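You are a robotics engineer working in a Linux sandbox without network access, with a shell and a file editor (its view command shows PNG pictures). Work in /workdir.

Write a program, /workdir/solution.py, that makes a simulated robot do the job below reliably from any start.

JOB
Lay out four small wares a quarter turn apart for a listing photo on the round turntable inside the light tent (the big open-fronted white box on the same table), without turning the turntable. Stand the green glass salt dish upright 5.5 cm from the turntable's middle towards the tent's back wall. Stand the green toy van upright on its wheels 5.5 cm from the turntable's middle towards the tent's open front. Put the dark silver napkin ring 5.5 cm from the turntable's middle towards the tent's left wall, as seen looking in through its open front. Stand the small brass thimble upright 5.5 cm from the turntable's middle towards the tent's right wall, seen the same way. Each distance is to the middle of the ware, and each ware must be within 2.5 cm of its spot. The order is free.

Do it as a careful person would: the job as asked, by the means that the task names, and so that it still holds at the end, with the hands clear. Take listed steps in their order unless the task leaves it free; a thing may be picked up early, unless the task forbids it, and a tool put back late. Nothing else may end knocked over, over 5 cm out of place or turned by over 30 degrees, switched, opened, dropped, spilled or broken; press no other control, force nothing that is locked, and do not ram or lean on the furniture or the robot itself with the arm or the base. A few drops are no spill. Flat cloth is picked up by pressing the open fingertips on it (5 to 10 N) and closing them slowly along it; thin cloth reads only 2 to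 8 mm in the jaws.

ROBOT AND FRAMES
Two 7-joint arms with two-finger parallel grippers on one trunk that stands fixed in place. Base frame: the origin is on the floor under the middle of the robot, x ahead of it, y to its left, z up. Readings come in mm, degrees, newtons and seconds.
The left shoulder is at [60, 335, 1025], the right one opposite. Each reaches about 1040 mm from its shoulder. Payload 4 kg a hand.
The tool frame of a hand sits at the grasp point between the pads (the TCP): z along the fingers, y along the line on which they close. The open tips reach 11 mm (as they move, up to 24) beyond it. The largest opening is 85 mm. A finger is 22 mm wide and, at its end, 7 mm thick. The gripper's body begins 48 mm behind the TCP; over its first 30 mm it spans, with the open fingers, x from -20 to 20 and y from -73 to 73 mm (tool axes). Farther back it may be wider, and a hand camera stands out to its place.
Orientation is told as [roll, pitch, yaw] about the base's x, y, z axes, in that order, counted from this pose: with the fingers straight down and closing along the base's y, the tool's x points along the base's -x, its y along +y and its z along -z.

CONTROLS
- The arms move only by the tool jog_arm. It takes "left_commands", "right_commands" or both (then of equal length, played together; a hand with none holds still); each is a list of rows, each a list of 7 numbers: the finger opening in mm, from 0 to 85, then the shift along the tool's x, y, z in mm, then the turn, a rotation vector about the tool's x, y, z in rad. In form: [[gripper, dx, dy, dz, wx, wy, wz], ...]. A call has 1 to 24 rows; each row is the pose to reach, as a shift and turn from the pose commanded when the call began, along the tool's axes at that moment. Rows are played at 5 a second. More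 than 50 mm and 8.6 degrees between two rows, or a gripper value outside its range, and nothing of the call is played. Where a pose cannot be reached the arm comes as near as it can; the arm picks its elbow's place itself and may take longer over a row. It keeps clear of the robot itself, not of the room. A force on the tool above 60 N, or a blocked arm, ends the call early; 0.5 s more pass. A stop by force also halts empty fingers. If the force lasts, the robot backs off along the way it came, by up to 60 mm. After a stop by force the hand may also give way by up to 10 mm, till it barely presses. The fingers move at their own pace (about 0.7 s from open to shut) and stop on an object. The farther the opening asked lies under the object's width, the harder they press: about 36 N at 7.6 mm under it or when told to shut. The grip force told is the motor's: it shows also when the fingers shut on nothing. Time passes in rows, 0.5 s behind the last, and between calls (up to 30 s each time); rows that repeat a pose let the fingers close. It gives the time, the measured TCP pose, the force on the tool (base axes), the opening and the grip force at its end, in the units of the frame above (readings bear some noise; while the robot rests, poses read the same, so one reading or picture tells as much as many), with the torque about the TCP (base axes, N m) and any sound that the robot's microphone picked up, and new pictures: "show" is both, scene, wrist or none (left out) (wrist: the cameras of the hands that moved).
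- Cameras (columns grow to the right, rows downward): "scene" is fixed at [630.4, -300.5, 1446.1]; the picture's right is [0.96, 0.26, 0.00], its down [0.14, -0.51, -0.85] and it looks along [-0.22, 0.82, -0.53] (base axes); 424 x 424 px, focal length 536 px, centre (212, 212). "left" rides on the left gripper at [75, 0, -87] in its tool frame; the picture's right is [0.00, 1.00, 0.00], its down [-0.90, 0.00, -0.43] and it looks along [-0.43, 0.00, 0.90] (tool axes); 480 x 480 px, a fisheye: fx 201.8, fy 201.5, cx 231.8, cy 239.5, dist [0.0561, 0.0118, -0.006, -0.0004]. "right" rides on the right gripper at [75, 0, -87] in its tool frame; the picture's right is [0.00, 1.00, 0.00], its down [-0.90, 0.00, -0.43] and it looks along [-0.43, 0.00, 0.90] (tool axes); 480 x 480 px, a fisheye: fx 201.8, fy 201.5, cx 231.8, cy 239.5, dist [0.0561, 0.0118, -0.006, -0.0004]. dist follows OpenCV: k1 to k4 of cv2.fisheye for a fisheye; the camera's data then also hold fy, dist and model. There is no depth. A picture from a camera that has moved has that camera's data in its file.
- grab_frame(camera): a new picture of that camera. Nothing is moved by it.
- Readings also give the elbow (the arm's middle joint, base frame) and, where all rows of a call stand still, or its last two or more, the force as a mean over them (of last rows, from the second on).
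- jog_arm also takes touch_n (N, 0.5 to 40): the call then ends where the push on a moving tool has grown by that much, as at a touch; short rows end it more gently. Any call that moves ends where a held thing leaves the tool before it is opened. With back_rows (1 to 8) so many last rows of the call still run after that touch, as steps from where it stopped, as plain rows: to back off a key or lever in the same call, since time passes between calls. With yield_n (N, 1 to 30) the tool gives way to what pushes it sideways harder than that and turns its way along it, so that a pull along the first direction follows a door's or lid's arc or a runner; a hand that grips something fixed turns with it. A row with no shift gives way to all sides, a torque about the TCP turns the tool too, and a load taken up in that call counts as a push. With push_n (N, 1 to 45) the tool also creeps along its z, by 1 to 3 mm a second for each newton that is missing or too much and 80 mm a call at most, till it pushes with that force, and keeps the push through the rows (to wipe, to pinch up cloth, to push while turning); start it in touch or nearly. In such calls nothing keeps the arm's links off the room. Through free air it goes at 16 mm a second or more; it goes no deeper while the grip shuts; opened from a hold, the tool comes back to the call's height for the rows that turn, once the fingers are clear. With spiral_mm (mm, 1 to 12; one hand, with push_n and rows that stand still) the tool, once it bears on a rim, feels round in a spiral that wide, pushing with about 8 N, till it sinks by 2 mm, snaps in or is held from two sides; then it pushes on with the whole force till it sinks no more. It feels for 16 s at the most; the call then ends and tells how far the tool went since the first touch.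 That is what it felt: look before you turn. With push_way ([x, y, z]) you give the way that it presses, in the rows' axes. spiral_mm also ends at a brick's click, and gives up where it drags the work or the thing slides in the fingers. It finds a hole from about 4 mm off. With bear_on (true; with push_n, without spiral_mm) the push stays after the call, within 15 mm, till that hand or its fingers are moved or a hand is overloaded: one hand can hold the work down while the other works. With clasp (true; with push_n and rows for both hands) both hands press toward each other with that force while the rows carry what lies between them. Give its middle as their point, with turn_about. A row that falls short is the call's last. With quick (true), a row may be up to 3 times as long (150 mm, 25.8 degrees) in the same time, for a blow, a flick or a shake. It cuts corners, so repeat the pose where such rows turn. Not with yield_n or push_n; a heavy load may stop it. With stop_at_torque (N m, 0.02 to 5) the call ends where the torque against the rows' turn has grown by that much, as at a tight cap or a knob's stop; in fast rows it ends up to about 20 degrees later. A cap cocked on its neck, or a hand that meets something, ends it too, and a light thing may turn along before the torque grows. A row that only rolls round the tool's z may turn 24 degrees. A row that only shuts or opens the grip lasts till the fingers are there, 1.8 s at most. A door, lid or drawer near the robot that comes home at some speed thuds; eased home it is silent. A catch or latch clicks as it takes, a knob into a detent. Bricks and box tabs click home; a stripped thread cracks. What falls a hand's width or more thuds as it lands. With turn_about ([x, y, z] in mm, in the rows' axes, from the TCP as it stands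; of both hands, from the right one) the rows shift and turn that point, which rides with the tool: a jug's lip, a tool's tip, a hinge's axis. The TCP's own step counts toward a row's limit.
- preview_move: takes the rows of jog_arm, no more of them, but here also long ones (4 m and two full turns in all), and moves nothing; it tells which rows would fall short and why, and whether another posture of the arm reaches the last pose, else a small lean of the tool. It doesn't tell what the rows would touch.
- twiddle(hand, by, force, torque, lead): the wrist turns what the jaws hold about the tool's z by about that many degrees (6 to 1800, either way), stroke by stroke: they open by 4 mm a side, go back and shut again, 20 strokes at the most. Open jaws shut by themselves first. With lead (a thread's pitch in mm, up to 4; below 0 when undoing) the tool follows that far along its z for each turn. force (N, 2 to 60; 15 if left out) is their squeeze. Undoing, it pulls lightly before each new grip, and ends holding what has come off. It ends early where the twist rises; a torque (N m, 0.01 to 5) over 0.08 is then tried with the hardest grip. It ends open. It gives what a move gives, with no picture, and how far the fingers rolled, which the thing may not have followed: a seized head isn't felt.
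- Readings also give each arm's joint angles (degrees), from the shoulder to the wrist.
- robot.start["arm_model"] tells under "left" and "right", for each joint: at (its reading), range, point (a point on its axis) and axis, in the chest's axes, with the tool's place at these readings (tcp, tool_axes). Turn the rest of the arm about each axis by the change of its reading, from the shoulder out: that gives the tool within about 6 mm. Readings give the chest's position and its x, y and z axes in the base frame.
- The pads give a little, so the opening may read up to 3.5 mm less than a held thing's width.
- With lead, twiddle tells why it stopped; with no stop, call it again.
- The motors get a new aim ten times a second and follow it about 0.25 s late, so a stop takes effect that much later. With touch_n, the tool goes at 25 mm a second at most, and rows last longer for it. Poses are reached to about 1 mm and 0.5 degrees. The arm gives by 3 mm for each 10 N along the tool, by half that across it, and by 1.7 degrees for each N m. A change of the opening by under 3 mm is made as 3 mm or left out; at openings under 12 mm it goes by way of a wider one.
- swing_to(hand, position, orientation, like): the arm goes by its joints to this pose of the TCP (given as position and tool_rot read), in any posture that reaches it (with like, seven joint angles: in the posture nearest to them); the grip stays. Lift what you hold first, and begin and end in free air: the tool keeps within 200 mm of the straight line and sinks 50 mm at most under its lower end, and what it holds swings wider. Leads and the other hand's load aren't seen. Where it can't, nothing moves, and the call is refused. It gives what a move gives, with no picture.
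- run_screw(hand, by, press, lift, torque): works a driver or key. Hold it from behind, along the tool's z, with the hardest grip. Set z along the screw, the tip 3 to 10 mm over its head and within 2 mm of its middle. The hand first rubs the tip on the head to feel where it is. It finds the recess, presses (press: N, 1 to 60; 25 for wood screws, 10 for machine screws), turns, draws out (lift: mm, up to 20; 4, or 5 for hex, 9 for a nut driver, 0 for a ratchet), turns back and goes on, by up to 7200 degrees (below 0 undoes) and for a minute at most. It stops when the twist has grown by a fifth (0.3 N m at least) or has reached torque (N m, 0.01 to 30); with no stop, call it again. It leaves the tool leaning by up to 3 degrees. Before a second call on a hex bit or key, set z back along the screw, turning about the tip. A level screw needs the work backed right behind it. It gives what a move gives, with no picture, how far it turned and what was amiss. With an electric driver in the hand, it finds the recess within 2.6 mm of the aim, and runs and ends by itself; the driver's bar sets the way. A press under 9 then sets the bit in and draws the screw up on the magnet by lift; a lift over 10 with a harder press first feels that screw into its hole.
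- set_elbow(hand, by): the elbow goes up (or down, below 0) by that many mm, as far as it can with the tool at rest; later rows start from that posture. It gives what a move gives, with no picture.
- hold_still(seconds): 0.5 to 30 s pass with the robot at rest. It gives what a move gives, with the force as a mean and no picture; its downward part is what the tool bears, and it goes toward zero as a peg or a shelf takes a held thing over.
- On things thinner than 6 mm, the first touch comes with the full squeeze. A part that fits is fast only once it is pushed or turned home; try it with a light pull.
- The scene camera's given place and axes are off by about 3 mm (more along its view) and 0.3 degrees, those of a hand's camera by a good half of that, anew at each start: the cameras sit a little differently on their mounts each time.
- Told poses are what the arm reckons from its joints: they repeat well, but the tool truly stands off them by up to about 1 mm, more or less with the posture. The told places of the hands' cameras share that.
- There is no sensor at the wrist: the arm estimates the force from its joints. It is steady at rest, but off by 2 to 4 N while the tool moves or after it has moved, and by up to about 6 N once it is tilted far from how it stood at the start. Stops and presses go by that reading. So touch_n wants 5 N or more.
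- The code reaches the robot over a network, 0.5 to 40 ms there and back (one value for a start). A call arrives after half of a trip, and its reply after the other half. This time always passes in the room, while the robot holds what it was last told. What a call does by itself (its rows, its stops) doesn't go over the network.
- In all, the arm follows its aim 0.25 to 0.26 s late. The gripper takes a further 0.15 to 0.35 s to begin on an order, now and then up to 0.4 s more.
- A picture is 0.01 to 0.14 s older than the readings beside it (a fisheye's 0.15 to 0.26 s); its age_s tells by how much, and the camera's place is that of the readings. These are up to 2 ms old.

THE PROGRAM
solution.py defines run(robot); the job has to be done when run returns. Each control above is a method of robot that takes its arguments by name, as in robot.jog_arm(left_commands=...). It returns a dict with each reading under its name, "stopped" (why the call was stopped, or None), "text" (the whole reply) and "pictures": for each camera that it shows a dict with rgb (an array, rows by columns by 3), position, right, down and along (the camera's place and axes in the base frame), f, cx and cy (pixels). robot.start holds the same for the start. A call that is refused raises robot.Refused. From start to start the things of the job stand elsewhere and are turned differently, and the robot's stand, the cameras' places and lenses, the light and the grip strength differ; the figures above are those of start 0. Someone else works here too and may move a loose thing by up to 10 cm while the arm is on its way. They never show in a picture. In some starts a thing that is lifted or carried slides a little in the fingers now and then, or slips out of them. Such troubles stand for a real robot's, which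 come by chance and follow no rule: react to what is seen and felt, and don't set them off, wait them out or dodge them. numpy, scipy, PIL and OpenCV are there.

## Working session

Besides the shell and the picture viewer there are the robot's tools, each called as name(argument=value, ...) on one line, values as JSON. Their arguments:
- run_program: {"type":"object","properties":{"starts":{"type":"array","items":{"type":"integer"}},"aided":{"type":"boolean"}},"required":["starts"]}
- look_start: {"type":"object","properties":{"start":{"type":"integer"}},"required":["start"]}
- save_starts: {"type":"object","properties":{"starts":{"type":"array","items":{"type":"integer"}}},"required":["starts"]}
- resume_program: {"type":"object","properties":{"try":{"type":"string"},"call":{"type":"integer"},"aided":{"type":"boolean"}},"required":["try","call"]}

Start 0 reads:
t: 0.0
left_position: [412.1, 472.8, 1113.9]
left_tool_rot: [0.0, 0.0, 0.0]
left_contact_force: [0.0, 0.0, 0.0]
left_torque: [0.0, 0.0, 0.0]
left_gripper_width: 85.3
left_grip_force: 0.1
left_joint angles: [-1.6, 9.1, 25.1, 84.7, -3.8, 87.1, -153.4]
left_elbow: [128.9, 337.9, 1439.9]
right_position: [376.3, 23.2, 1094.1]
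right_tool_rot: [0.1, 0.0, -0.1]
right_contact_force: [0.0, 0.0, 0.0]
right_torque: [0.0, 0.0, 0.0]
right_gripper_width: 85.3
right_grip_force: 0.0
right_joint angles: [48.0, 22.3, 0.0, 69.7, 0.0, 88.0, 131.9]
right_elbow: [171.1, -215.0, 1413.9]
chest position: [-0.0, -0.1, 1024.7]
chest axes: [[1.0, 0.0, 0.0], [0.0, 1.0, 0.0], [0.0, 0.0, 1.0]]
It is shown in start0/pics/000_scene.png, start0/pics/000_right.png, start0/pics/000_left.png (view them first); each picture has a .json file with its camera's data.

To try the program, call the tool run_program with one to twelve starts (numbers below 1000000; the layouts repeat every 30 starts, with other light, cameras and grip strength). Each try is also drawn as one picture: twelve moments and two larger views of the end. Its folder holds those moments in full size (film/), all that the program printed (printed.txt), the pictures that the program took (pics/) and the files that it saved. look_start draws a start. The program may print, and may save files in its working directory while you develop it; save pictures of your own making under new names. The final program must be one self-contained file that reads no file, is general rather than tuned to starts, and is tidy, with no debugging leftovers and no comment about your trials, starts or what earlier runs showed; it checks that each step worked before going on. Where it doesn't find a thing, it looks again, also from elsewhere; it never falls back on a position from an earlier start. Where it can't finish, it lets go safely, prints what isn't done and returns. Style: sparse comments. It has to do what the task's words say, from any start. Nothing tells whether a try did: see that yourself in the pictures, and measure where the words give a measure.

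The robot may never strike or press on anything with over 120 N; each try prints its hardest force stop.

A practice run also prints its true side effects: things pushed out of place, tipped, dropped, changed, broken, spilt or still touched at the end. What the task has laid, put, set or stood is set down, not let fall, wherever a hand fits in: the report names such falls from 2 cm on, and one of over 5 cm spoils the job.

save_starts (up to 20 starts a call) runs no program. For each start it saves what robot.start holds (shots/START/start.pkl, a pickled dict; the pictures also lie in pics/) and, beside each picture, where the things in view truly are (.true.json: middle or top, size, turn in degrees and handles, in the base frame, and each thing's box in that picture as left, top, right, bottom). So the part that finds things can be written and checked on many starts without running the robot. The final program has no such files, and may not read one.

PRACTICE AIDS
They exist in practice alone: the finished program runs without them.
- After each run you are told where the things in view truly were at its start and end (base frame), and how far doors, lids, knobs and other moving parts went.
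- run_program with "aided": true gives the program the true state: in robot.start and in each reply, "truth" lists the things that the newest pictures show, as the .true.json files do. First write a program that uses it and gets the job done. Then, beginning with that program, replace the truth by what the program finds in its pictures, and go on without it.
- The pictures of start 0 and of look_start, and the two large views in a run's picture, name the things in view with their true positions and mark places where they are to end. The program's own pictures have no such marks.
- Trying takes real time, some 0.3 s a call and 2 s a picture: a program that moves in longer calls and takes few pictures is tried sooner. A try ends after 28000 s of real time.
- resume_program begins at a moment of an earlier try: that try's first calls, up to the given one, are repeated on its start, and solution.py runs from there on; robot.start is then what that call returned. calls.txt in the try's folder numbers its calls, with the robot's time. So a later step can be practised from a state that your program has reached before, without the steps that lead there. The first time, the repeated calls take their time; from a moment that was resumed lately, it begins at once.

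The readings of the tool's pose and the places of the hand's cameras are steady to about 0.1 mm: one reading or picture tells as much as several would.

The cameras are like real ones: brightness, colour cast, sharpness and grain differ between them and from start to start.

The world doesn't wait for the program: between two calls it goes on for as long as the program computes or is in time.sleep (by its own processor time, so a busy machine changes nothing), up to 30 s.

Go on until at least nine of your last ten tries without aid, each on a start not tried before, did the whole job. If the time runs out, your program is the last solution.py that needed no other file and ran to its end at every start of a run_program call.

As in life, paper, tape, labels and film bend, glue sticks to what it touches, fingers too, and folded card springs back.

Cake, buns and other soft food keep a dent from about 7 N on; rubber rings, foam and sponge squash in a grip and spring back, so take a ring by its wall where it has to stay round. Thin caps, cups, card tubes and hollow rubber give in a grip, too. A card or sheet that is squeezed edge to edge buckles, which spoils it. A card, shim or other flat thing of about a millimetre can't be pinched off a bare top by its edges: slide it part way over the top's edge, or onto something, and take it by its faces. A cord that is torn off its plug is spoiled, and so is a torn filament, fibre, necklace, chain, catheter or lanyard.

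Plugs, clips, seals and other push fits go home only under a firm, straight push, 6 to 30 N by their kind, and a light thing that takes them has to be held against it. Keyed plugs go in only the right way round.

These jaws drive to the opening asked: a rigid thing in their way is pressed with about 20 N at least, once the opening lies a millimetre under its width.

```bash
cd /workdir; ls -laR . | head -50; cat start0/pics/*.json; nproc; free -g; python3 -c "import sys; print(sys.version)"; pip list 2>/dev/null
```

```text
.:
total 16
drwxr-xr-x  4 agent agent 4096 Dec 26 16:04 .
drwxr-xr-x 22 root  root  4096 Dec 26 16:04 ..
drwxr-xr-x  2 agent agent 4096 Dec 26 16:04 pics
drwxr-xr-x  3 agent agent 4096 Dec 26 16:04 start0

./pics:
total 8
drwxr-xr-x 2 agent agent 4096 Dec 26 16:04 .
drwxr-xr-x 4 agent agent 4096 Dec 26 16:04 ..

./start0:
total 12
drwxr-xr-x 3 agent agent 4096 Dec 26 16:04 .
drwxr-xr-x 4 agent agent 4096 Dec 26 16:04 ..
drwxr-xr-x 2 agent agent 4096 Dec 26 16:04 pics

./start0/pics:
total 960
drwxr-xr-x 2 agent agent   4096 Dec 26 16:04 .
drwxr-xr-x 3 agent agent   4096 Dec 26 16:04 ..
-rw-r--r-- 1 agent agent    269 Jan  1  1970 000_left.json
-rw-r--r-- 1 agent agent 318853 Jan  1  1970 000_left.png
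-rw-r--r-- 1 agent agent    267 Jan  1  1970 000_right.json
-rw-r--r-- 1 agent agent 347085 Jan  1  1970 000_right.png
-rw-r--r-- 1 agent agent    194 Jan  1  1970 000_scene.json
-rw-r--r-- 1 agent agent 294046 Jan  1  1970 000_scene.png
{"position": [336.7, 473.5, 1201.0], "right": [0.0003, 1.0, 0.0005], "down": [0.9029, -0.0005, 0.4298], "along": [0.4298, 0.0003, -0.9029], "f": 201.8, "cx": 231.8, "cy": 239.5, "fy": 201.5, "dist": [0.0561, 0.0118, -0.006, -0.0004], "model": "fisheye", "age_s": 0.192}{"position": [301.1, 22.4, 1182.0], "right": [0.0033, 1.0, 0.0017], "down": [0.9025, -0.0037, 0.4308], "along": [0.4308, 0.0001, -0.9025], "f": 201.8, "cx": 231.8, "cy": 239.5, "fy": 201.5, "dist": [0.0561, 0.0118, -0.006, -0.0004], "model": "fisheye", "age_s": 0.22}{"position": [630.4, -300.5, 1446.1], "right": [0.965, 0.2624, 0.0], "down": [0.1384, -0.5089, -0.8497], "along": [-0.223, 0.8199, -0.5273], "f": 535.5, "cx": 212.0, "cy": 212.0, "age_s": 0.055}2
               total        used        free      shared  buff/cache   available
Mem:               3           0           3           0           0           3
Swap:              0           0           0
3.13.15 (main, Aug  5 2026, 12:25:43) [GCC 15.3.0]
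```

View /workdir/start0/pics/000_scene.png

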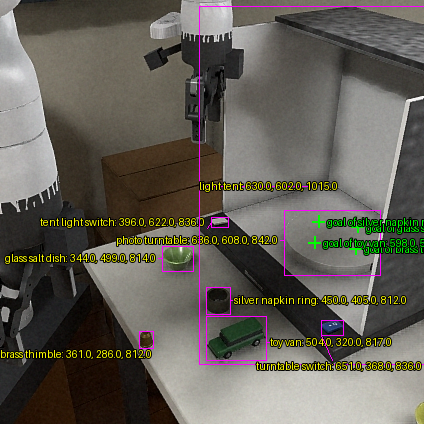

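View /workdir/start0/pics/000_right.png

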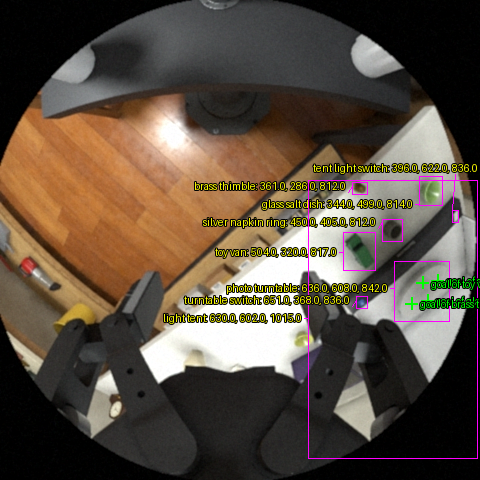

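View /workdir/start0/pics/000_left.png

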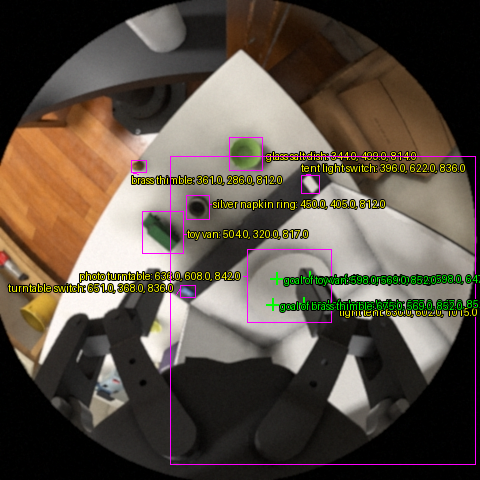

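save_starts(starts=[0,1,2,3,4,5,6,7,8,9,10,11,12,13,14,15,16,17,18,19])

```text
shots/0: start.pkl, pics/000_scene.true.json, pics/000_right.true.json, pics/000_left.true.json
shots/1: start.pkl, pics/000_scene.true.json, pics/000_right.true.json, pics/000_left.true.json
shots/2: start.pkl, pics/000_scene.true.json, pics/000_right.true.json, pics/000_left.true.json
shots/3: start.pkl, pics/000_scene.true.json, pics/000_right.true.json, pics/000_left.true.json
shots/4: start.pkl, pics/000_scene.true.json, pics/000_right.true.json, pics/000_left.true.json
shots/5: start.pkl, pics/000_scene.true.json, pics/000_right.true.json, pics/000_left.true.json
shots/6: start.pkl, pics/000_scene.true.json, pics/000_right.true.json, pics/000_left.true.json
shots/7: start.pkl, pics/000_scene.true.json, pics/000_right.true.json, pics/000_left.true.json
shots/8: start.pkl, pics/000_scene.true.json, pics/000_right.true.json, pics/000_left.true.json
shots/9: start.pkl, pics/000_scene.true.json, pics/000_right.true.json, pics/000_left.true.json
shots/10: start.pkl, pics/000_scene.true.json, pics/000_right.true.json, pics/000_left.true.json
shots/11: start.pkl, pics/000_scene.true.json, pics/000_right.true.json, pics/000_left.true.json
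shots/12: start.pkl, pics/000_scene.true.json, pics/000_right.true.json, pics/000_left.true.json
shots/13: start.pkl, pics/000_scene.true.json, pics/000_right.true.json, pics/000_left.true.json
shots/14: start.pkl, pics/000_scene.true.json, pics/000_right.true.json, pics/000_left.true.json
shots/15: start.pkl, pics/000_scene.true.json, pics/000_right.true.json, pics/000_left.true.json
shots/16: start.pkl, pics/000_scene.true.json, pics/000_right.true.json, pics/000_left.true.json
shots/17: start.pkl, pics/000_scene.true.json, pics/000_right.true.json, pics/000_left.true.json
shots/18: start.pkl, pics/000_scene.true.json, pics/000_right.true.json, pics/000_left.true.json
shots/19: start.pkl, pics/000_scene.true.json, pics/000_right.true.json, pics/000_left.true.json
```

```bash
cd /workdir; ls -la shots/0 shots/0/pics; cat shots/0/pics/*scene.true.json; echo; python3 -c "
import pickle
s=pickle.load(open('shots/0/start.pkl','rb'))
for k,v in s.items():
    if k=='pictures':
        for c,p in v.items(): print(c,{a:(b.shape if hasattr(b,'shape') and b.ndim==3 else b) for a,b in p.items()})
    else: print(k,repr(v))
import cv2, scipy, numpy, PIL
print(cv2.__version__, scipy.__version__, numpy.__version__, PIL.__version__)
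"; python3 -c "help('modules')" 2>/dev/null | head -80; which gcc g++
```

```text
shots/0:
total 1896
drwxr-xr-x  3 agent agent    4096 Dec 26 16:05 .
drwxr-xr-x 22 agent agent    4096 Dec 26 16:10 ..
drwxr-xr-x  2 agent agent    4096 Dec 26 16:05 pics
-rw-r--r--  1 agent agent 1926552 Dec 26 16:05 start.pkl

shots/0/pics:
total 976
drwxr-xr-x 2 agent agent   4096 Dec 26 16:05 .
drwxr-xr-x 3 agent agent   4096 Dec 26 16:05 ..
-rw-r--r-- 1 agent agent    269 Jan  1  1970 000_left.json
-rw-r--r-- 1 agent agent 314319 Jan  1  1970 000_left.png
-rw-r--r-- 1 agent agent   1689 Jan  1  1970 000_left.true.json
-rw-r--r-- 1 agent agent    267 Jan  1  1970 000_right.json
-rw-r--r-- 1 agent agent 352101 Jan  1  1970 000_right.png
-rw-r--r-- 1 agent agent   1689 Jan  1  1970 000_right.true.json
-rw-r--r-- 1 agent agent    194 Jan  1  1970 000_scene.json
-rw-r--r-- 1 agent agent 297038 Jan  1  1970 000_scene.png
-rw-r--r-- 1 agent agent   1687 Jan  1  1970 000_scene.true.json
{"time_s": 0.0, "things": [{"name": "glass salt dish", "centre": [344.0, 499.0, 814.0], "size": [60.0, 60.0, 28.0], "yaw": -136.0, "tilt": 0, "foot_top_z": [800.0, 828.0], "box": [162, 246, 193, 271]}, {"name": "photo turntable top", "top": [636.0, 608.0, 852.0], "size": [140.0, 140.0], "yaw": -45.0}, {"name": "silver napkin ring", "centre": [450.0, 405.0, 812.0], "size": [42.0, 42.0, 25.0], "yaw": -145.0, "tilt": 0, "foot_top_z": [800.0, 825.0], "box": [206, 287, 230, 314]}, {"name": "brass thimble", "centre": [361.0, 286.0, 812.0], "size": [22.0, 22.0, 24.0], "yaw": 0.0, "tilt": 0, "foot_top_z": [800.0, 824.0], "box": [139, 331, 153, 348]}, {"name": "toy van", "centre": [504.0, 320.0, 817.0], "size": [92.0, 37.0, 34.0], "yaw": -135.0, "tilt": 0, "foot_top_z": [800.0, 834.0], "box": [206, 316, 266, 360]}, {"name":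 "photo turntable", "centre": [636.0, 608.0, 842.0], "moves": "turns", "axis": [0.0, 0.0, 1.0], "pivot": [636.0, 608.0, 840.0], "now": -0.0, "shut_open": [0.0, 180.0], "box": [284, 210, 380, 275]}, {"name": "tent light switch", "centre": [396.0, 622.0, 836.0], "handles": [[389.0, 615.0, 839.0]], "moves": "turns", "axis": [0.71, -0.71, 0.0], "pivot": [396.0, 622.0, 834.0], "now": -7.0, "shut_open": [-7.0, 7.0], "box": [211, 217, 228, 227]}, {"name": "light tent", "centre": [630.0, 602.0, 1015.0], "size": [440.0, 362.0, 430.0], "yaw": -45.0, "tilt": 0, "foot_top_z": [800.0, 1230.0], "box": [199, 6, 424, 364]}, {"name": "turntable switch", "centre": [651.0, 368.0, 836.0], "handles": [[643.0, 360.0, 839.0]], "moves": "turns", "axis": [0.71, -0.71, 0.0], "pivot": [651.0, 368.0, 834.0], "now": -7.0, "shut_open": [-7.0, 7.0], "box": [321, 320, 343, 335]}]}
stopped None
text 't: 0.0\nleft_position: [412.1, 472.8, 1113.9]\nleft_tool_rot: [0.0, 0.0, 0.0]\nleft_contact_force: [0.0, 0.0, 0.0]\nleft_torque: [0.0, 0.0, 0.0]\nleft_gripper_width: 85.3\nleft_grip_force: 0.1\nleft_joint angles: [-1.6, 9.1, 25.1, 84.7, -3.8, 87.1, -153.4]\nleft_elbow: [128.9, 337.9, 1439.9]\nright_position: [376.3, 23.2, 1094.1]\nright_tool_rot: [0.1, 0.0, -0.1]\nright_contact_force: [0.0, 0.0, 0.0]\nright_torque: [0.0, 0.0, 0.0]\nright_gripper_width: 85.3\nright_grip_force: 0.0\nright_joint angles: [48.0, 22.3, 0.0, 69.7, 0.0, 88.0, 131.9]\nright_elbow: [171.1, -215.0, 1413.9]\nchest position: [-0.0, -0.1, 1024.7]\nchest axes: [[1.0, 0.0, 0.0], [0.0, 1.0, 0.0], [0.0, 0.0, 1.0]]'
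t 0.0
left_position [412.1, 472.8, 1113.9]
left_tool_rot [0.0, 0.0, 0.0]
left_contact_force [0.0, 0.0, 0.0]
left_torque [0.0, 0.0, 0.0]
left_gripper_width 85.3
left_grip_force 0.1
left_joint angles [-1.6, 9.1, 25.1, 84.7, -3.8, 87.1, -153.4]
left_elbow [128.9, 337.9, 1439.9]
right_position [376.3, 23.2, 1094.1]
right_tool_rot [0.1, 0.0, -0.1]
right_contact_force [0.0, 0.0, 0.0]
right_torque [0.0, 0.0, 0.0]
right_gripper_width 85.3
right_grip_force 0.0
right_joint angles [48.0, 22.3, 0.0, 69.7, 0.0, 88.0, 131.9]
right_elbow [171.1, -215.0, 1413.9]
chest position [-0.0, -0.1, 1024.7]
chest axes [[1.0, 0.0, 0.0], [0.0, 1.0, 0.0], [0.0, 0.0, 1.0]]
scene {'position': array([ 630.4, -300.5, 1446.1]), 'right': array([0.965 , 0.2624, 0.    ]), 'down': array([ 0.1384, -0.5089, -0.8497]), 'along': array([-0.223 ,  0.8199, -0.5273]), 'f': 535.5, 'cx': 212.0, 'cy': 212.0, 'age_s': 0.055, 'rgb': (424, 424, 3)}
right {'position': array([ 301.1,   22.4, 1182. ]), 'right': array([0.0033, 1.    , 0.0017]), 'down': array([ 0.9025, -0.0037,  0.4308]), 'along': array([ 4.308e-01,  1.000e-04, -9.025e-01]), 'f': 201.8, 'cx': 231.8, 'cy': 239.5, 'fy': 201.5, 'dist': array([ 0.0561,  0.0118, -0.006 , -0.0004]), 'model': 'fisheye', 'age_s': 0.22, 'rgb': (480, 480, 3)}
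left {'position': array([ 336.7,  473.5, 1201. ]), 'right': array([3.e-04, 1.e+00, 5.e-04]), 'down': array([ 9.029e-01, -5.000e-04,  4.298e-01]), 'along': array([ 4.298e-01,  3.000e-04, -9.029e-01]), 'f': 201.8, 'cx': 231.8, 'cy': 239.5, 'fy': 201.5, 'dist': array([ 0.0561,  0.0118, -0.006 , -0.0004]), 'model': 'fisheye', 'age_s': 0.192, 'rgb': (480, 480, 3)}
arm_model {'left': {'at': [-1.62, 9.07, 25.14, 84.72, -3.85, 87.11, -153.37], 'range': [[-175.0, 175.0], [-126.0, 126.0], [-175.0, 175.0], [2.0, 145.0], [-175.0, 175.0], [-117.0, 117.0], [-175.0, 175.0]], 'point': [[60.0, 330.0, -128.4], [59.8, 335.4, 0.0], [92.8, 342.7, 207.7], [128.8, 337.9, 415.1], [317.6, 425.7, 404.0], [412.2, 473.1, 398.6], [412.2, 472.9, 231.1]], 'axis': [[0.0, 0.0, -1.0], [-0.0283, 0.9996, 0.0], [0.1576, 0.0045, 0.9875], [-0.445, 0.893, 0.067], [0.8923, 0.4485, -0.0511], [-0.4491, 0.8935, 0.0], [-0.0006, -0.0003, -1.0]], 'slides': [False, False, False, False, False, False, False], 'tcp': [412.1, 472.8, 89.1], 'tool_axes': [[-1.0, -0.0009, 0.0006], [-0.0009, 1.0, -0.0003], [-0.0006, -0.0003, -1.0]]}, 'right': {'at': [47.99, 22.28, 0.01, 69.66, -0.03, 87.99, 131.9], 'range': [[-175.0, 175.0], [-126.0, 126.0], [-175.0, 175.0], [2.0, 145.0], [-175.0, 175.0], [-117.0, 117.0], [-175.0, 175.0]], 'point': [[60.0, -330.0, -128.4], [64.0, -333.6, 0.0], [122.1, -278.6, 194.7], [170.8, -215.1, 389.3], [305.5, -56.0, 382.3], [376.2, 22.7, 378.7], [376.2, 23.0, 211.2]], 'axis': [[0.0, 0.0, 1.0], [-0.743, 0.6693, 0.0], [-0.2538, -0.2817, -0.9253], [-0.7429, 0.6695, -0.0001], [-0.6691, -0.7424, 0.0339], [-0.7428, 0.6695, 0.0004], [-0.0005, -0.0012, 1.0]], 'slides': [False, False, False, False, False, False, False], 'tcp': [376.3, 23.2, 69.2], 'tool_axes': [[-1.0, 0.0022, -0.0005], [0.0022, 1.0, 0.0012], [0.0005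, 0.0012, -1.0]]}}
4.12.0 1.16.1 2.3.5 12.3.0

Please wait a moment while I gather a list of all available modules...

OpenGL              _stat               fcntl               readline
PIL                 _statistics         filecmp             reprlib
__future__          _string             fileinput           resource
__hello__           _strptime           fnmatch             rlcompleter
__phello__          _struct             fractions           robot_link
_abc                _suggestions        fsspec              runpy
_aix_support        _symtable           ftplib              sched
_android_support    _sysconfig          functools           scipy
_apple_support      _sysconfigdata__linux_x86_64-linux-gnu gc                  secrets
_ast                _testbuffer         genericpath         select
_asyncio            _testcapi           getopt              selectors
_bisect             _testclinic         getpass             shelve
_blake2             _testclinic_limited gettext             shlex
_bz2                _testexternalinspection glfw                shutil
_codecs             _testimportmultiple glob                signal
_codecs_cn          _testinternalcapi   graphlib            site
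_codecs_hk          _testlimitedcapi    grp                 smtplib
_codecs_iso2022     _testmultiphase     gzip                socket
_codecs_jp          _testsinglephase    hashlib             socketserver
_codecs_kr          _thread             heapq               sqlite3
_codecs_tw          _threading_local    hmac                sre_compile
_collections        _tokenize           html                sre_constants
_collections_abc    _tracemalloc        http                sre_parse
_colorize           _typing             idlelib             ssl
_compat_pickle      _uuid               imaplib             stat
_compression        _warnings           importlib           statistics
_contextvars        _weakref            importlib_resources string
_csv                _weakrefset         inspect             stringprep
_ctypes             _xxtestfuzz         io                  struct
_ctypes_test        _zoneinfo           ipaddress           subprocess
_curses             abc                 itertools           symtable
_curses_panel       absl                json                sys
_datetime           antigravity         keyword             sysconfig
_dbm                argparse            linecache           syslog
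_decimal            array               locale              tabnanny
_elementtree        ast                 logging             tarfile
_functools          asyncio             lzma                tempfile
_gdbm               atexit              mailbox             termios
_hashlib            base64              marshal             test
_heapq              bdb                 math                textwrap
_imp                binascii            mimetypes           this
_interpchannels     bisect              mmap                threading
_interpqueues       builtins            modulefinder        time
_interpreters       bz2                 mujoco              timeit
_io                 cProfile            multiprocessing     tkinter
_ios_support        calendar            netrc               token
_json               cmath               ntpath              tokenize
_locale             cmd                 nturl2path          tomllib
_lsprof             code                numbers             trace
_lzma               codecs              numpy               traceback
_markupbase         codeop              opcode              tracemalloc
_md5                collections         operator            tty
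_multibytecodec     colorsys            optparse            turtle
_multiprocessing    compileall          os                  turtledemo
_opcode             concurrent          pathlib             types
_opcode_metadata    configparser        pdb                 typing
_operator           contextlib          pickle              typing_extensions
_osx_support        contextvars         pickletools         unicodedata
_pickle             copy                pkgutil             unittest
_posixshmem         copyreg             platform            urllib
_posixsubprocess    csv                 plistlib            uuid
_py_abc             ctypes              poplib              venv
_pydatetime         curses              posix               warnings
_pydecimal          cv2                 posixpath           wave
_pyio               dataclasses         pprint              weakref
_pylong             datetime            profile             webbrowser
_pyrepl             dbm                 pstats              wsgiref
_queue              decimal             pty                 xml
_random             difflib             pwd                 xmlrpc
_sha1               dis                 py_compile          xxlimited
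_sha2               doctest             pyclbr              xxlimited_35
_sha3               email               pydoc               xxsubtype
_signal             encodings           pydoc_data          zipapp
_sitebuiltins       ensurepip           pyexpat             zipfile
_socket             enum                queue               zipimport
_sqlite3            errno               quopri              zipp
_sre                etils               random              zlibwhich: no gcc in (/usr/local/sbin:/usr/local/bin:/usr/sbin:/usr/bin:/sbin:/bin)
which: no g++ in (/usr/local/sbin:/usr/local/bin:/usr/sbin:/usr/bin:/sbin:/bin)
```

save_starts(starts=[20,21,22,23,24,25,26,27,28,29])

```text
shots/20: start.pkl, pics/000_scene.true.json, pics/000_right.true.json, pics/000_left.true.json
shots/21: start.pkl, pics/000_scene.true.json, pics/000_right.true.json, pics/000_left.true.json
shots/22: start.pkl, pics/000_scene.true.json, pics/000_right.true.json, pics/000_left.true.json
shots/23: start.pkl, pics/000_scene.true.json, pics/000_right.true.json, pics/000_left.true.json
shots/24: start.pkl, pics/000_scene.true.json, pics/000_right.true.json, pics/000_left.true.json
shots/25: start.pkl, pics/000_scene.true.json, pics/000_right.true.json, pics/000_left.true.json
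shots/26: start.pkl, pics/000_scene.true.json, pics/000_right.true.json, pics/000_left.true.json
shots/27: start.pkl, pics/000_scene.true.json, pics/000_right.true.json, pics/000_left.true.json
shots/28: start.pkl, pics/000_scene.true.json, pics/000_right.true.json, pics/000_left.true.json
shots/29: start.pkl, pics/000_scene.true.json, pics/000_right.true.json, pics/000_left.true.json
```

```bash
cd /workdir; mkdir -p dev; cat > dev/summ.py <<'E'
import pickle, json, glob, numpy as np
from PIL import Image, ImageDraw
import os
for i in range(30):
    if not os.path.exists(f'shots/{i}/start.pkl'): continue
    s=pickle.load(open(f'shots/{i}/start.pkl','rb'))
    T={}
    for c in ['scene','left','right']:
        for t in json.load(open(f'shots/{i}/pics/000_{c}.true.json'))['things']:
            T.setdefault(t['name'],t).setdefault('in',[]).append(c[0])
    print('==',i,'L',s['left_position'],s['left_tool_rot'],'R',s['right_position'],s['right_tool_rot'],'chest',s['chest position'],'scene',s['scene']['position'],s['scene']['f'],s['scene']['rgb'].shape, s['left']['f'], s['left']['rgb'].shape)
    for n,t in sorted(T.items()):
        if n=='photo turntable':continue
        print('   ',n,t.get('centre',t.get('top')),t.get('size'),t.get('yaw'),t.get('foot_top_z'),''.join(t['in']))
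E
python3 dev/summ.py | head -140
```

```text
Traceback (most recent call last):
  File "/workdir/dev/summ.py", line 11, in <module>
    print('==',i,'L',s['left_position'],s['left_tool_rot'],'R',s['right_position'],s['right_tool_rot'],'chest',s['chest position'],'scene',s['scene']['position'],s['scene']['f'],s['scene']['rgb'].shape, s['left']['f'], s['left']['rgb'].shape)
                                                                                                                                           ~^^^^^^^^^
KeyError: 'scene'
```

```bash
cd /workdir; sed -i "s/s\['scene'\]/s['pictures']['scene']/g; s/s\['left'\]/s['pictures']['left']/g" dev/summ.py; python3 dev/summ.py | head -100
```

```text
== 0 L [412.1, 472.8, 1113.9] [0.0, 0.0, 0.0] R [376.3, 23.2, 1094.1] [0.1, 0.0, -0.1] chest [-0.0, -0.1, 1024.7] scene [ 630.4 -300.5 1446.1] 535.5 (424, 424, 3) 201.8 (480, 480, 3)
    brass thimble [361.0, 286.0, 812.0] [22.0, 22.0, 24.0] 0.0 [800.0, 824.0] slr
    glass salt dish [344.0, 499.0, 814.0] [60.0, 60.0, 28.0] -136.0 [800.0, 828.0] slr
    light tent [630.0, 602.0, 1015.0] [440.0, 362.0, 430.0] -45.0 [800.0, 1230.0] slr
    photo turntable top [636.0, 608.0, 852.0] [140.0, 140.0] -45.0 None slr
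    silver napkin ring [450.0, 405.0, 812.0] [42.0, 42.0, 25.0] -145.0 [800.0, 825.0] slr
    tent light switch [396.0, 622.0, 836.0] None None None slr
    toy van [504.0, 320.0, 817.0] [92.0, 37.0, 34.0] -135.0 [800.0, 834.0] slr
    turntable switch [651.0, 368.0, 836.0] None None None slr
== 1 L [474.8, 582.8, 1048.6] [-0.1, 0.0, -0.1] R [373.1, 48.2, 1011.8] [0.0, 0.0, 0.0] chest [-0.1, -0.2, 1024.8] scene [-259.4  566.9 1458.4] 429.2 (424, 424, 3) 201.8 (480, 480, 3)
    brass thimble [552.0, 375.0, 812.0] [22.0, 22.0, 24.0] 56.0 [800.0, 824.0] slr
    glass salt dish [334.0, 608.0, 814.0] [60.0, 60.0, 28.0] 128.0 [800.0, 828.0] slr
    light tent [665.0, 637.0, 1015.0] [440.0, 362.0, 430.0] -45.0 [800.0, 1230.0] slr
    photo turntable top [672.0, 643.0, 852.0] [140.0, 140.0] -45.0 None slr
    silver napkin ring [516.0, 479.0, 812.0] [42.0, 42.0, 25.0] 134.0 [800.0, 825.0] slr
    tent light switch [432.0, 658.0, 836.0] None None None slr
    toy van [592.0, 292.0, 817.0] [92.0, 37.0, 34.0] -135.0 [800.0, 834.0] slr
    turntable switch [686.0, 403.0, 836.0] None None None slr
== 2 L [422.4, 463.5, 1126.0] [0.1, -0.1, 0.0] R [374.3, 38.0, 1088.3] [0.0, -0.1, 0.0] chest [0.1, -0.1, 1024.8] scene [ 699.2 -594.6 1692.1] 582.5 (424, 424, 3) 201.8 (480, 480, 3)
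    brass thimble [765.0, 231.0, 812.0] [22.0, 22.0, 24.0] -154.0 [800.0, 824.0] slr
    glass salt dish [343.0, 497.0, 814.0] [60.0, 60.0, 28.0] -134.0 [800.0, 828.0] slr
    light tent [665.0, 637.0, 1015.0] [440.0, 362.0, 430.0] -45.0 [800.0, 1230.0] slr
    photo turntable top [672.0, 643.0, 852.0] [140.0, 140.0] -45.0 None slr
    silver napkin ring [382.0, 393.0, 812.0] [42.0, 42.0, 25.0] 45.0 [800.0, 825.0] slr
    tent light switch [432.0, 658.0, 836.0] None None None slr
    toy van [536.0, 375.0, 817.0] [92.0, 37.0, 34.0] -135.0 [800.0, 834.0] slr
    turntable switch [686.0, 403.0, 836.0] None None None slr
== 3 L [493.3, 591.4, 1065.4] [0.0, 0.0, 0.0] R [373.5, 44.9, 1012.0] [0.0, 0.0, 0.0] chest [0.3, 0.2, 1024.9] scene [ 672.9 -204.2 1501.8] 490.8 (424, 424, 3) 201.8 (480, 480, 3)
    brass thimble [489.0, 172.0, 812.0] [22.0, 22.0, 24.0] 73.0 [800.0, 824.0] slr
    glass salt dish [364.0, 527.0, 814.0] [60.0, 60.0, 28.0] -44.0 [800.0, 828.0] slr
    light tent [630.0, 602.0, 1015.0] [440.0, 362.0, 430.0] -45.0 [800.0, 1230.0] slr
    photo turntable top [636.0, 608.0, 852.0] [140.0, 140.0] -45.0 None slr
    silver napkin ring [350.0, 334.0, 812.0] [42.0, 42.0, 25.0] 135.0 [800.0, 825.0] slr
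    tent light switch [396.0, 622.0, 836.0] None None None slr
    toy van [507.0, 320.0, 817.0] [92.0, 37.0, 34.0] -135.0 [800.0, 834.0] slr
    turntable switch [651.0, 368.0, 836.0] None None None slr
== 4 L [422.4, 519.0, 1121.1] [0.0, -0.1, 0.0] R [375.3, 15.7, 1086.1] [0.1, 0.0, 0.0] chest [-0.1, 0.2, 1024.9] scene [-166.9  616.9 1490.9] 399.7 (424, 424, 3) 201.8 (480, 480, 3)
    brass thimble [474.0, 334.0, 812.0] [22.0, 22.0, 24.0] -179.0 [800.0, 824.0] slr
    glass salt dish [289.0, 416.0, 814.0] [60.0, 60.0, 28.0] -45.0 [800.0, 828.0] slr
    light tent [630.0, 602.0, 1015.0] [440.0, 362.0, 430.0] -45.0 [800.0, 1230.0] slr
    photo turntable top [636.0, 608.0, 852.0] [140.0, 140.0] -45.0 None slr
    silver napkin ring [362.0, 328.0, 812.0] [42.0, 42.0, 25.0] 131.0 [800.0, 825.0] slr
    tent light switch [396.0, 622.0, 836.0] None None None slr
    toy van [535.0, 247.0, 817.0] [92.0, 37.0, 34.0] -135.0 [800.0, 834.0] slr
    turntable switch [651.0, 368.0, 836.0] None None None slr
== 5 L [465.9, 562.9, 1067.2] [0.1, 0.0, 0.0] R [372.9, 46.5, 1076.7] [0.1, 0.0, 0.1] chest [-0.1, 0.1, 1024.9] scene [-260.2  623.  1430.3] 418.2 (424, 424, 3) 201.8 (480, 480, 3)
    brass thimble [584.0, 380.0, 812.0] [22.0, 22.0, 24.0] 23.0 [800.0, 824.0] slr
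    glass salt dish [346.0, 585.0, 814.0] [60.0, 60.0, 28.0] -50.0 [800.0, 828.0] slr
    light tent [665.0, 637.0, 1015.0] [440.0, 362.0, 430.0] -45.0 [800.0, 1230.0] slr
    photo turntable top [672.0, 643.0, 852.0] [140.0, 140.0] -45.0 None slr
    silver napkin ring [371.0, 418.0, 812.0] [42.0, 42.0, 25.0] -44.0 [800.0, 825.0] slr
    tent light switch [432.0, 658.0, 836.0] None None None slr
    toy van [524.0, 293.0, 817.0] [92.0, 37.0, 34.0] -135.0 [800.0, 834.0] slr
    turntable switch [686.0, 403.0, 836.0] None None None slr
== 6 L [403.8, 582.5, 1060.1] [0.0, -0.1, 0.2] R [370.7, 65.3, 1133.3] [0.0, 0.0, 0.0] chest [-0.0, 0.1, 1024.8] scene [-226.8  604.3 1407.6] 400.9 (424, 424, 3) 201.8 (480, 480, 3)
    brass thimble [603.0, 296.0, 812.0] [22.0, 22.0, 24.0] 89.0 [800.0, 824.0] slr
    glass salt dish [438.0, 482.0, 814.0] [60.0, 60.0, 28.0] -53.0 [800.0, 828.0] slr
    light tent [665.0, 637.0, 1015.0] [440.0, 362.0, 430.0] -45.0 [800.0, 1230.0] slr
    photo turntable top [672.0, 643.0, 852.0] [140.0, 140.0] -45.0 None slr
    silver napkin ring [383.0, 437.0, 812.0] [42.0, 42.0, 25.0] 135.0 [800.0, 825.0] slr
    tent light switch [432.0, 658.0, 836.0] None None None slr
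    toy van [519.0, 361.0, 817.0] [92.0, 37.0, 34.0] -135.0 [800.0, 834.0] slr
    turntable switch [686.0, 403.0, 836.0] None None None slr
== 7 L [424.4, 495.5, 1103.4] [0.0, 0.0, 0.0] R [375.6, 19.0, 1109.8] [0.0, 0.0, 0.0] chest [-0.1, 0.0, 1024.9] scene [-156.8  658.8 1569.5] 523.6 (424, 424, 3) 201.8 (480, 480, 3)
    brass thimble [493.0, 258.0, 812.0] [22.0, 22.0, 24.0] -44.0 [800.0, 824.0] slr
    glass salt dish [252.0, 493.0, 814.0] [60.0, 60.0, 28.0] 44.0 [800.0, 828.0] slr
    light tent [665.0, 637.0, 1015.0] [440.0, 362.0, 430.0] -45.0 [800.0, 1230.0] slr
    photo turntable top [672.0, 643.0, 852.0] [140.0, 140.0] -45.0 None slr
    silver napkin ring [467.0, 383.0, 812.0] [42.0, 42.0, 25.0] 130.0 [800.0, 825.0] slr
    tent light switch [432.0, 658.0, 836.0] None None None slr
    toy van [571.0, 227.0, 817.0] [92.0, 37.0, 34.0] -135.0 [800.0, 834.0] slr
    turntable switch [686.0, 403.0, 836.0] None None None slr
== 8 L [485.2, 525.0, 1057.4] [0.0, -0.1, 0.0] R [374.1, 36.0, 1089.4] [0.0, 0.0, 0.0] chest [0.2, -0.1, 1025.0] scene [ 724.7 -355.2 1420.9] 498.9 (424, 424, 3) 201.8 (480, 480, 3)
    brass thimble [764.0, 260.0, 812.0] [22.0, 22.0, 24.0] 60.0 [800.0, 824.0] slr
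    glass salt dish [428.0, 499.0, 814.0] [60.0, 60.0, 28.0] 135.0 [800.0, 828.0] slr
    light tent [665.0, 637.0, 1015.0] [440.0, 362.0, 430.0] -45.0 [800.0, 1230.0] slr
    photo turntable top [672.0, 643.0, 852.0] [140.0, 140.0] -45.0 None slr
    silver napkin ring [380.0, 356.0, 812.0] [42.0, 42.0, 25.0] -51.0 [800.0, 825.0] slr
    tent light switch [432.0, 658.0, 836.0] None None None slr
    toy van [581.0, 211.0, 817.0] [92.0, 37.0, 34.0] -135.0 [800.0, 834.0] slr
    turntable switch [686.0, 403.0, 836.0] None None None slr
== 9 L [326.6, 488.4, 1135.2] [0.0, -0.1, 0.1] R [376.2, 6.4, 1077.6] [0.1, 0.0, 0.0] chest [0.3, 0.2, 1024.7] scene [ 488.4 -285.8 1525.1] 502.7 (424, 424, 3) 201.8 (480, 480, 3)
    brass thimble [587.0, 382.0, 812.0] [22.0, 22.0, 24.0] 4.0 [800.0, 824.0] slr
    glass salt dish [369.0, 462.0, 814.0] [60.0, 60.0, 28.0] 50.0 [800.0, 828.0] slr
    photo turntable top [672.0, 643.0, 852.0] [140.0, 140.0] -45.0 None slr
    silver napkin ring [453.0, 364.0, 812.0] [42.0, 42.0, 25.0] -132.0 [800.0, 825.0] slr
    tent light switch [432.0, 658.0, 836.0] None None None slr
    toy van [569.0, 187.0, 817.0] [92.0, 37.0, 34.0] -135.0 [800.0, 834.0] slr
== 10 L [492.4, 560.0, 1035.3] [0.0, 0.0, 0.0] R [369.8, 69.7, 1135.2] [0.0, 0.0, -0.2] chest [-0.2, 0.1, 1024.7] scene [ 712.3 -292.4 1421.8] 494.5 (424, 424, 3) 201.8 (480, 480, 3)
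    brass thimble [523.0, 407.0, 812.0] [22.0, 22.0, 24.0] 134.0 [800.0, 824.0] slr
    glass salt dish [261.0, 409.0, 814.0] [60.0, 60.0, 28.0] -44.0 [800.0, 828.0] slr
    light tent [630.0, 602.0, 1015.0] [440.0, 362.0, 430.0] -45.0 [800.0, 1230.0] slr
    photo turntable top [636.0, 608.0, 852.0] [140.0, 140.0] -45.0 None slr
    silver napkin ring [361.0, 337.0, 812.0] [42.0, 42.0, 25.0] 129.0 [800.0, 825.0] slr
    tent light switch [396.0, 622.0, 836.0] None None None slr
    toy van [413.0, 267.0, 817.0] [92.0, 37.0, 34.0] -135.0 [800.0, 834.0] slr
    turntable switch [651.0, 368.0, 836.0] None None None slr
== 11 L [379.9, 499.0, 1133.0] [0.0, 0.0, 0.0] R [374.7, 35.0, 1032.3] [0.0, 0.0, 0.0] chest [-0.0, -0.0, 1024.8] scene [ 699.7 -182.4 1590.3] 434.9 (424, 424, 3) 201.8 (480, 480, 3)
    brass thimble [743.0, 299.0, 812.0] [22.0, 22.0, 24.0] 140.0 [800.0, 824.0] slr
    glass salt dish [342.0, 468.0, 814.0] [60.0, 60.0, 28.0] 46.0 [800.0, 828.0] slrTraceback (most recent call last):
  File "/workdir/dev/summ.py", line 14, in <module>
    print('   ',n,t.get('centre',t.get('top')),t.get('size'),t.get('yaw'),t.get('foot_top_z'),''.join(t['in']))
    ~~~~~^^^^^^^^^^^^^^^^^^^^^^^^^^^^^^^^^^^^^^^^^^^^^^^^^^^^^^^^^^^^^^^^^^^^^^^^^^^^^^^^^^^^^^^^^^^^^^^^^^^^^^
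BrokenPipeError: [Errno 32] Broken pipe
```

```bash
cd /workdir; cat > dev/common.py <<'E'
import pickle, json, glob, numpy as np, os
def load(i):
    s=pickle.load(open(f'/workdir/shots/{i}/start.pkl','rb'))
    T={}
    for c in ['scene','left','right']:
        for t in json.load(open(f'/workdir/shots/{i}/pics/000_{c}.true.json'))['things']:
            T.setdefault(t['name'],t).setdefault('in',[]).append(c[0])
    return s,T
E
cat > dev/summ.py <<'E'
from common import *
from PIL import Image, ImageDraw
names=set()
for i in range(30):
    s,T=load(i)
    names|=set(T)
    tt=T['photo turntable top']; c=np.array(tt['top']); a=np.radians(tt['yaw'])
    u=np.array([np.cos(a),np.sin(a)]); v=np.array([-np.sin(a),np.cos(a)])
    o=f"{i:2d} tt {c} {tt['yaw']} {tt['size'][0]} {T.get('light tent',{}).get('size')}"
    for n in ['brass thimble','glass salt dish','silver napkin ring','toy van']:
        t=T[n]; p=np.array(t['centre'][:2])-c[:2]
        o+=f" {n.split()[-1][:4]}({p@u:.0f},{p@v:.0f})"+(''.join(t['in']) if len(t['in'])<3 else '')
    print(o,T['toy van']['yaw'],T['toy van']['size'][0],T['brass thimble']['size'][0])
print(names)
for cam in ['scene','left']:
  for k in range(2):
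    W=Image.new('RGB',(400*5,400*3))
    for j in range(15):
        i=k*15+j
        im=Image.open(f'/workdir/shots/{i}/pics/000_{cam}.png').resize((400,400))
        ImageDraw.Draw(im).text((5,5),str(i),fill='red',font_size=24)
        W.paste(im,(400*(j%5),400*(j//5)))
    W.save(f'/workdir/dev/m_{cam}{k}.png')
E
cd dev; python3 summ.py
```

```text
 0 tt [636. 608. 852.] -45.0 140.0 [440.0, 362.0, 430.0] thim(33,-422) dish(-129,-284) ring(12,-275) van(110,-297) -135.0 92.0 22.0
 1 tt [672. 643. 852.] -45.0 140.0 [440.0, 362.0, 430.0] thim(105,-274) dish(-214,-264) ring(6,-226) van(192,-305) -135.0 92.0 22.0
 2 tt [672. 643. 852.] -45.0 140.0 [440.0, 362.0, 430.0] thim(357,-226) dish(-129,-336) ring(-28,-382) van(93,-286) -135.0 92.0 22.0
 3 tt [636. 608. 852.] -45.0 140.0 [440.0, 362.0, 430.0] thim(204,-412) dish(-135,-250) ring(-8,-396) van(112,-295) -135.0 92.0 22.0
 4 tt [636. 608. 852.] -45.0 140.0 [440.0, 362.0, 430.0] thim(79,-308) dish(-110,-381) ring(4,-392) van(184,-327) -135.0 92.0 22.0
 5 tt [672. 643. 852.] -45.0 140.0 [440.0, 362.0, 430.0] thim(124,-248) dish(-190,-272) ring(-54,-372) van(143,-352) -135.0 92.0 22.0
 6 tt [672. 643. 852.] -45.0 140.0 [440.0, 362.0, 430.0] thim(197,-294) dish(-52,-279) ring(-59,-350) van(91,-308) -135.0 92.0 22.0
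 7 tt [672. 643. 852.] -45.0 140.0 [440.0, 362.0, 430.0] thim(146,-399) dish(-191,-403) ring(39,-329) van(223,-366) -135.0 92.0 22.0
 8 tt [672. 643. 852.] -45.0 140.0 [440.0, 362.0, 430.0] thim(336,-206) dish(-71,-274) ring(-4,-409) van(241,-370) -135.0 92.0 22.0
 9 tt [672. 643. 852.] -45.0 140.0 None thim(124,-245) dish(-86,-342) ring(42,-352) van(250,-395) -135.0 92.0 22.0
10 tt [636. 608. 852.] -45.0 140.0 [440.0, 362.0, 430.0] thim(62,-222) dish(-124,-406) ring(-3,-386) van(83,-399) -135.0 92.0 22.0
11 tt [672. 643. 852.] -45.0 140.0 [440.0, 362.0, 430.0] thim(293,-193) dish(-110,-357) ring(10,-259) van(207,-250) -135.0 92.0 22.0
12 tt [672. 643. 852.] -45.0 140.0 [440.0, 362.0, 430.0] thim(88,-326) dish(-155,-340) ring(37,-252) van(240,-354) -135.0 92.0 22.0
13 tt [672. 643. 852.] -45.0 140.0 [440.0, 362.0, 430.0] thim(212,-378) dish(-99,-293) ring(54,-334) van(113,-386) -135.0 92.0 22.0
14 tt [672. 643. 852.] -45.0 140.0 [440.0, 362.0, 430.0] thim(252,-214) dish(-86,-402) ring(23,-356) van(28,-252) -135.0 92.0 22.0
15 tt [672. 643. 852.] -45.0 140.0 [440.0, 362.0, 430.0] thim(180,-339) dish(-173,-309) ring(39,-319) van(127,-349) -135.0 92.0 22.0
16 tt [636. 608. 852.] -45.0 140.0 [440.0, 362.0, 430.0] thim(55,-311) dish(-69,-371) ring(-47,-286) van(173,-274) -135.0 92.0 22.0
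17 tt [ 714. -743.  852.] -135.0 140.0 None thim(261,-112) dish(-133,-236) ring(14,-335) van(171,-359) 135.0 92.0 22.0
18 tt [672. 643. 852.] -45.0 140.0 [440.0, 362.0, 430.0] thim(55,-321) dish(-168,-368) ring(-47,-349) van(141,-257) -135.0 92.0 22.0
19 tt [636. 608. 852.] -45.0 140.0 [440.0, 362.0, 430.0] thim(289,-384) dish(-201,-277) ring(54,-375) van(189,-402) -135.0 92.0 22.0
20 tt [672. 643. 852.] -45.0 140.0 [440.0, 362.0, 430.0] thim(116,-423) dish(-71,-343) ring(2,-292) van(192,-267) -135.0 92.0 22.0
21 tt [672. 643. 852.] -45.0 140.0 [440.0, 362.0, 430.0] thim(59,-308) dish(-129,-397) ring(-23,-374) van(146,-269) -135.0 92.0 22.0
22 tt [672. 643. 852.] -45.0 140.0 [440.0, 362.0, 430.0] thim(162,-374) dish(-180,-295) ring(28,-310) van(231,-398) -135.0 92.0 22.0
23 tt [636. 608. 852.] -45.0 140.0 [440.0, 362.0, 430.0] thim(366,-253) dish(-129,-261) ring(25,-260) van(134,-392) -135.0 92.0 22.0
24 tt [ 643. -672.  852.] -135.0 140.0 [440.0, 362.0, 430.0] thim(35,-294) dish(-121,-315) ring(36,-360) van(169,-397) 135.0 92.0 22.0
25 tt [636. 608. 852.] -45.0 140.0 [440.0, 362.0, 430.0] thim(284,-325) dish(-139,-342) ring(24,-361) van(144,-252) -135.0 92.0 22.0
26 tt [636. 608. 852.] -45.0 140.0 [440.0, 362.0, 430.0] thim(106,-257) dish(-230,-254) ring(9,-316) van(184,-387) -135.0 92.0 22.0
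27 tt [ 643. -743.  852.] -135.0 140.0 [440.0, 362.0, 430.0] thim(83,-252) dish(-132,-395) ring(8,-273) van(171,-310) 135.0 92.0 22.0
28 tt [672. 643. 852.] -45.0 140.0 [440.0, 362.0, 430.0] thim(18,-378) dish(-110,-367) ring(-33,-314) van(120,-258) -135.0 92.0 22.0
29 tt [ 608. -707.  852.] -135.0 140.0 [440.0, 362.0, 430.0] thim(235,-423) dish(-208,-252) ring(-27,-321) van(147,-272) 135.0 92.0 22.0
{'turntable switch', 'glass salt dish', 'light tent', 'photo turntable top', 'microwave power dial', 'silver napkin ring', 'brass thimble', 'microwave door', 'toy van', 'microwave timer dial', 'tent light switch', 'ultraviolet box power switch', 'photo turntable'}
```

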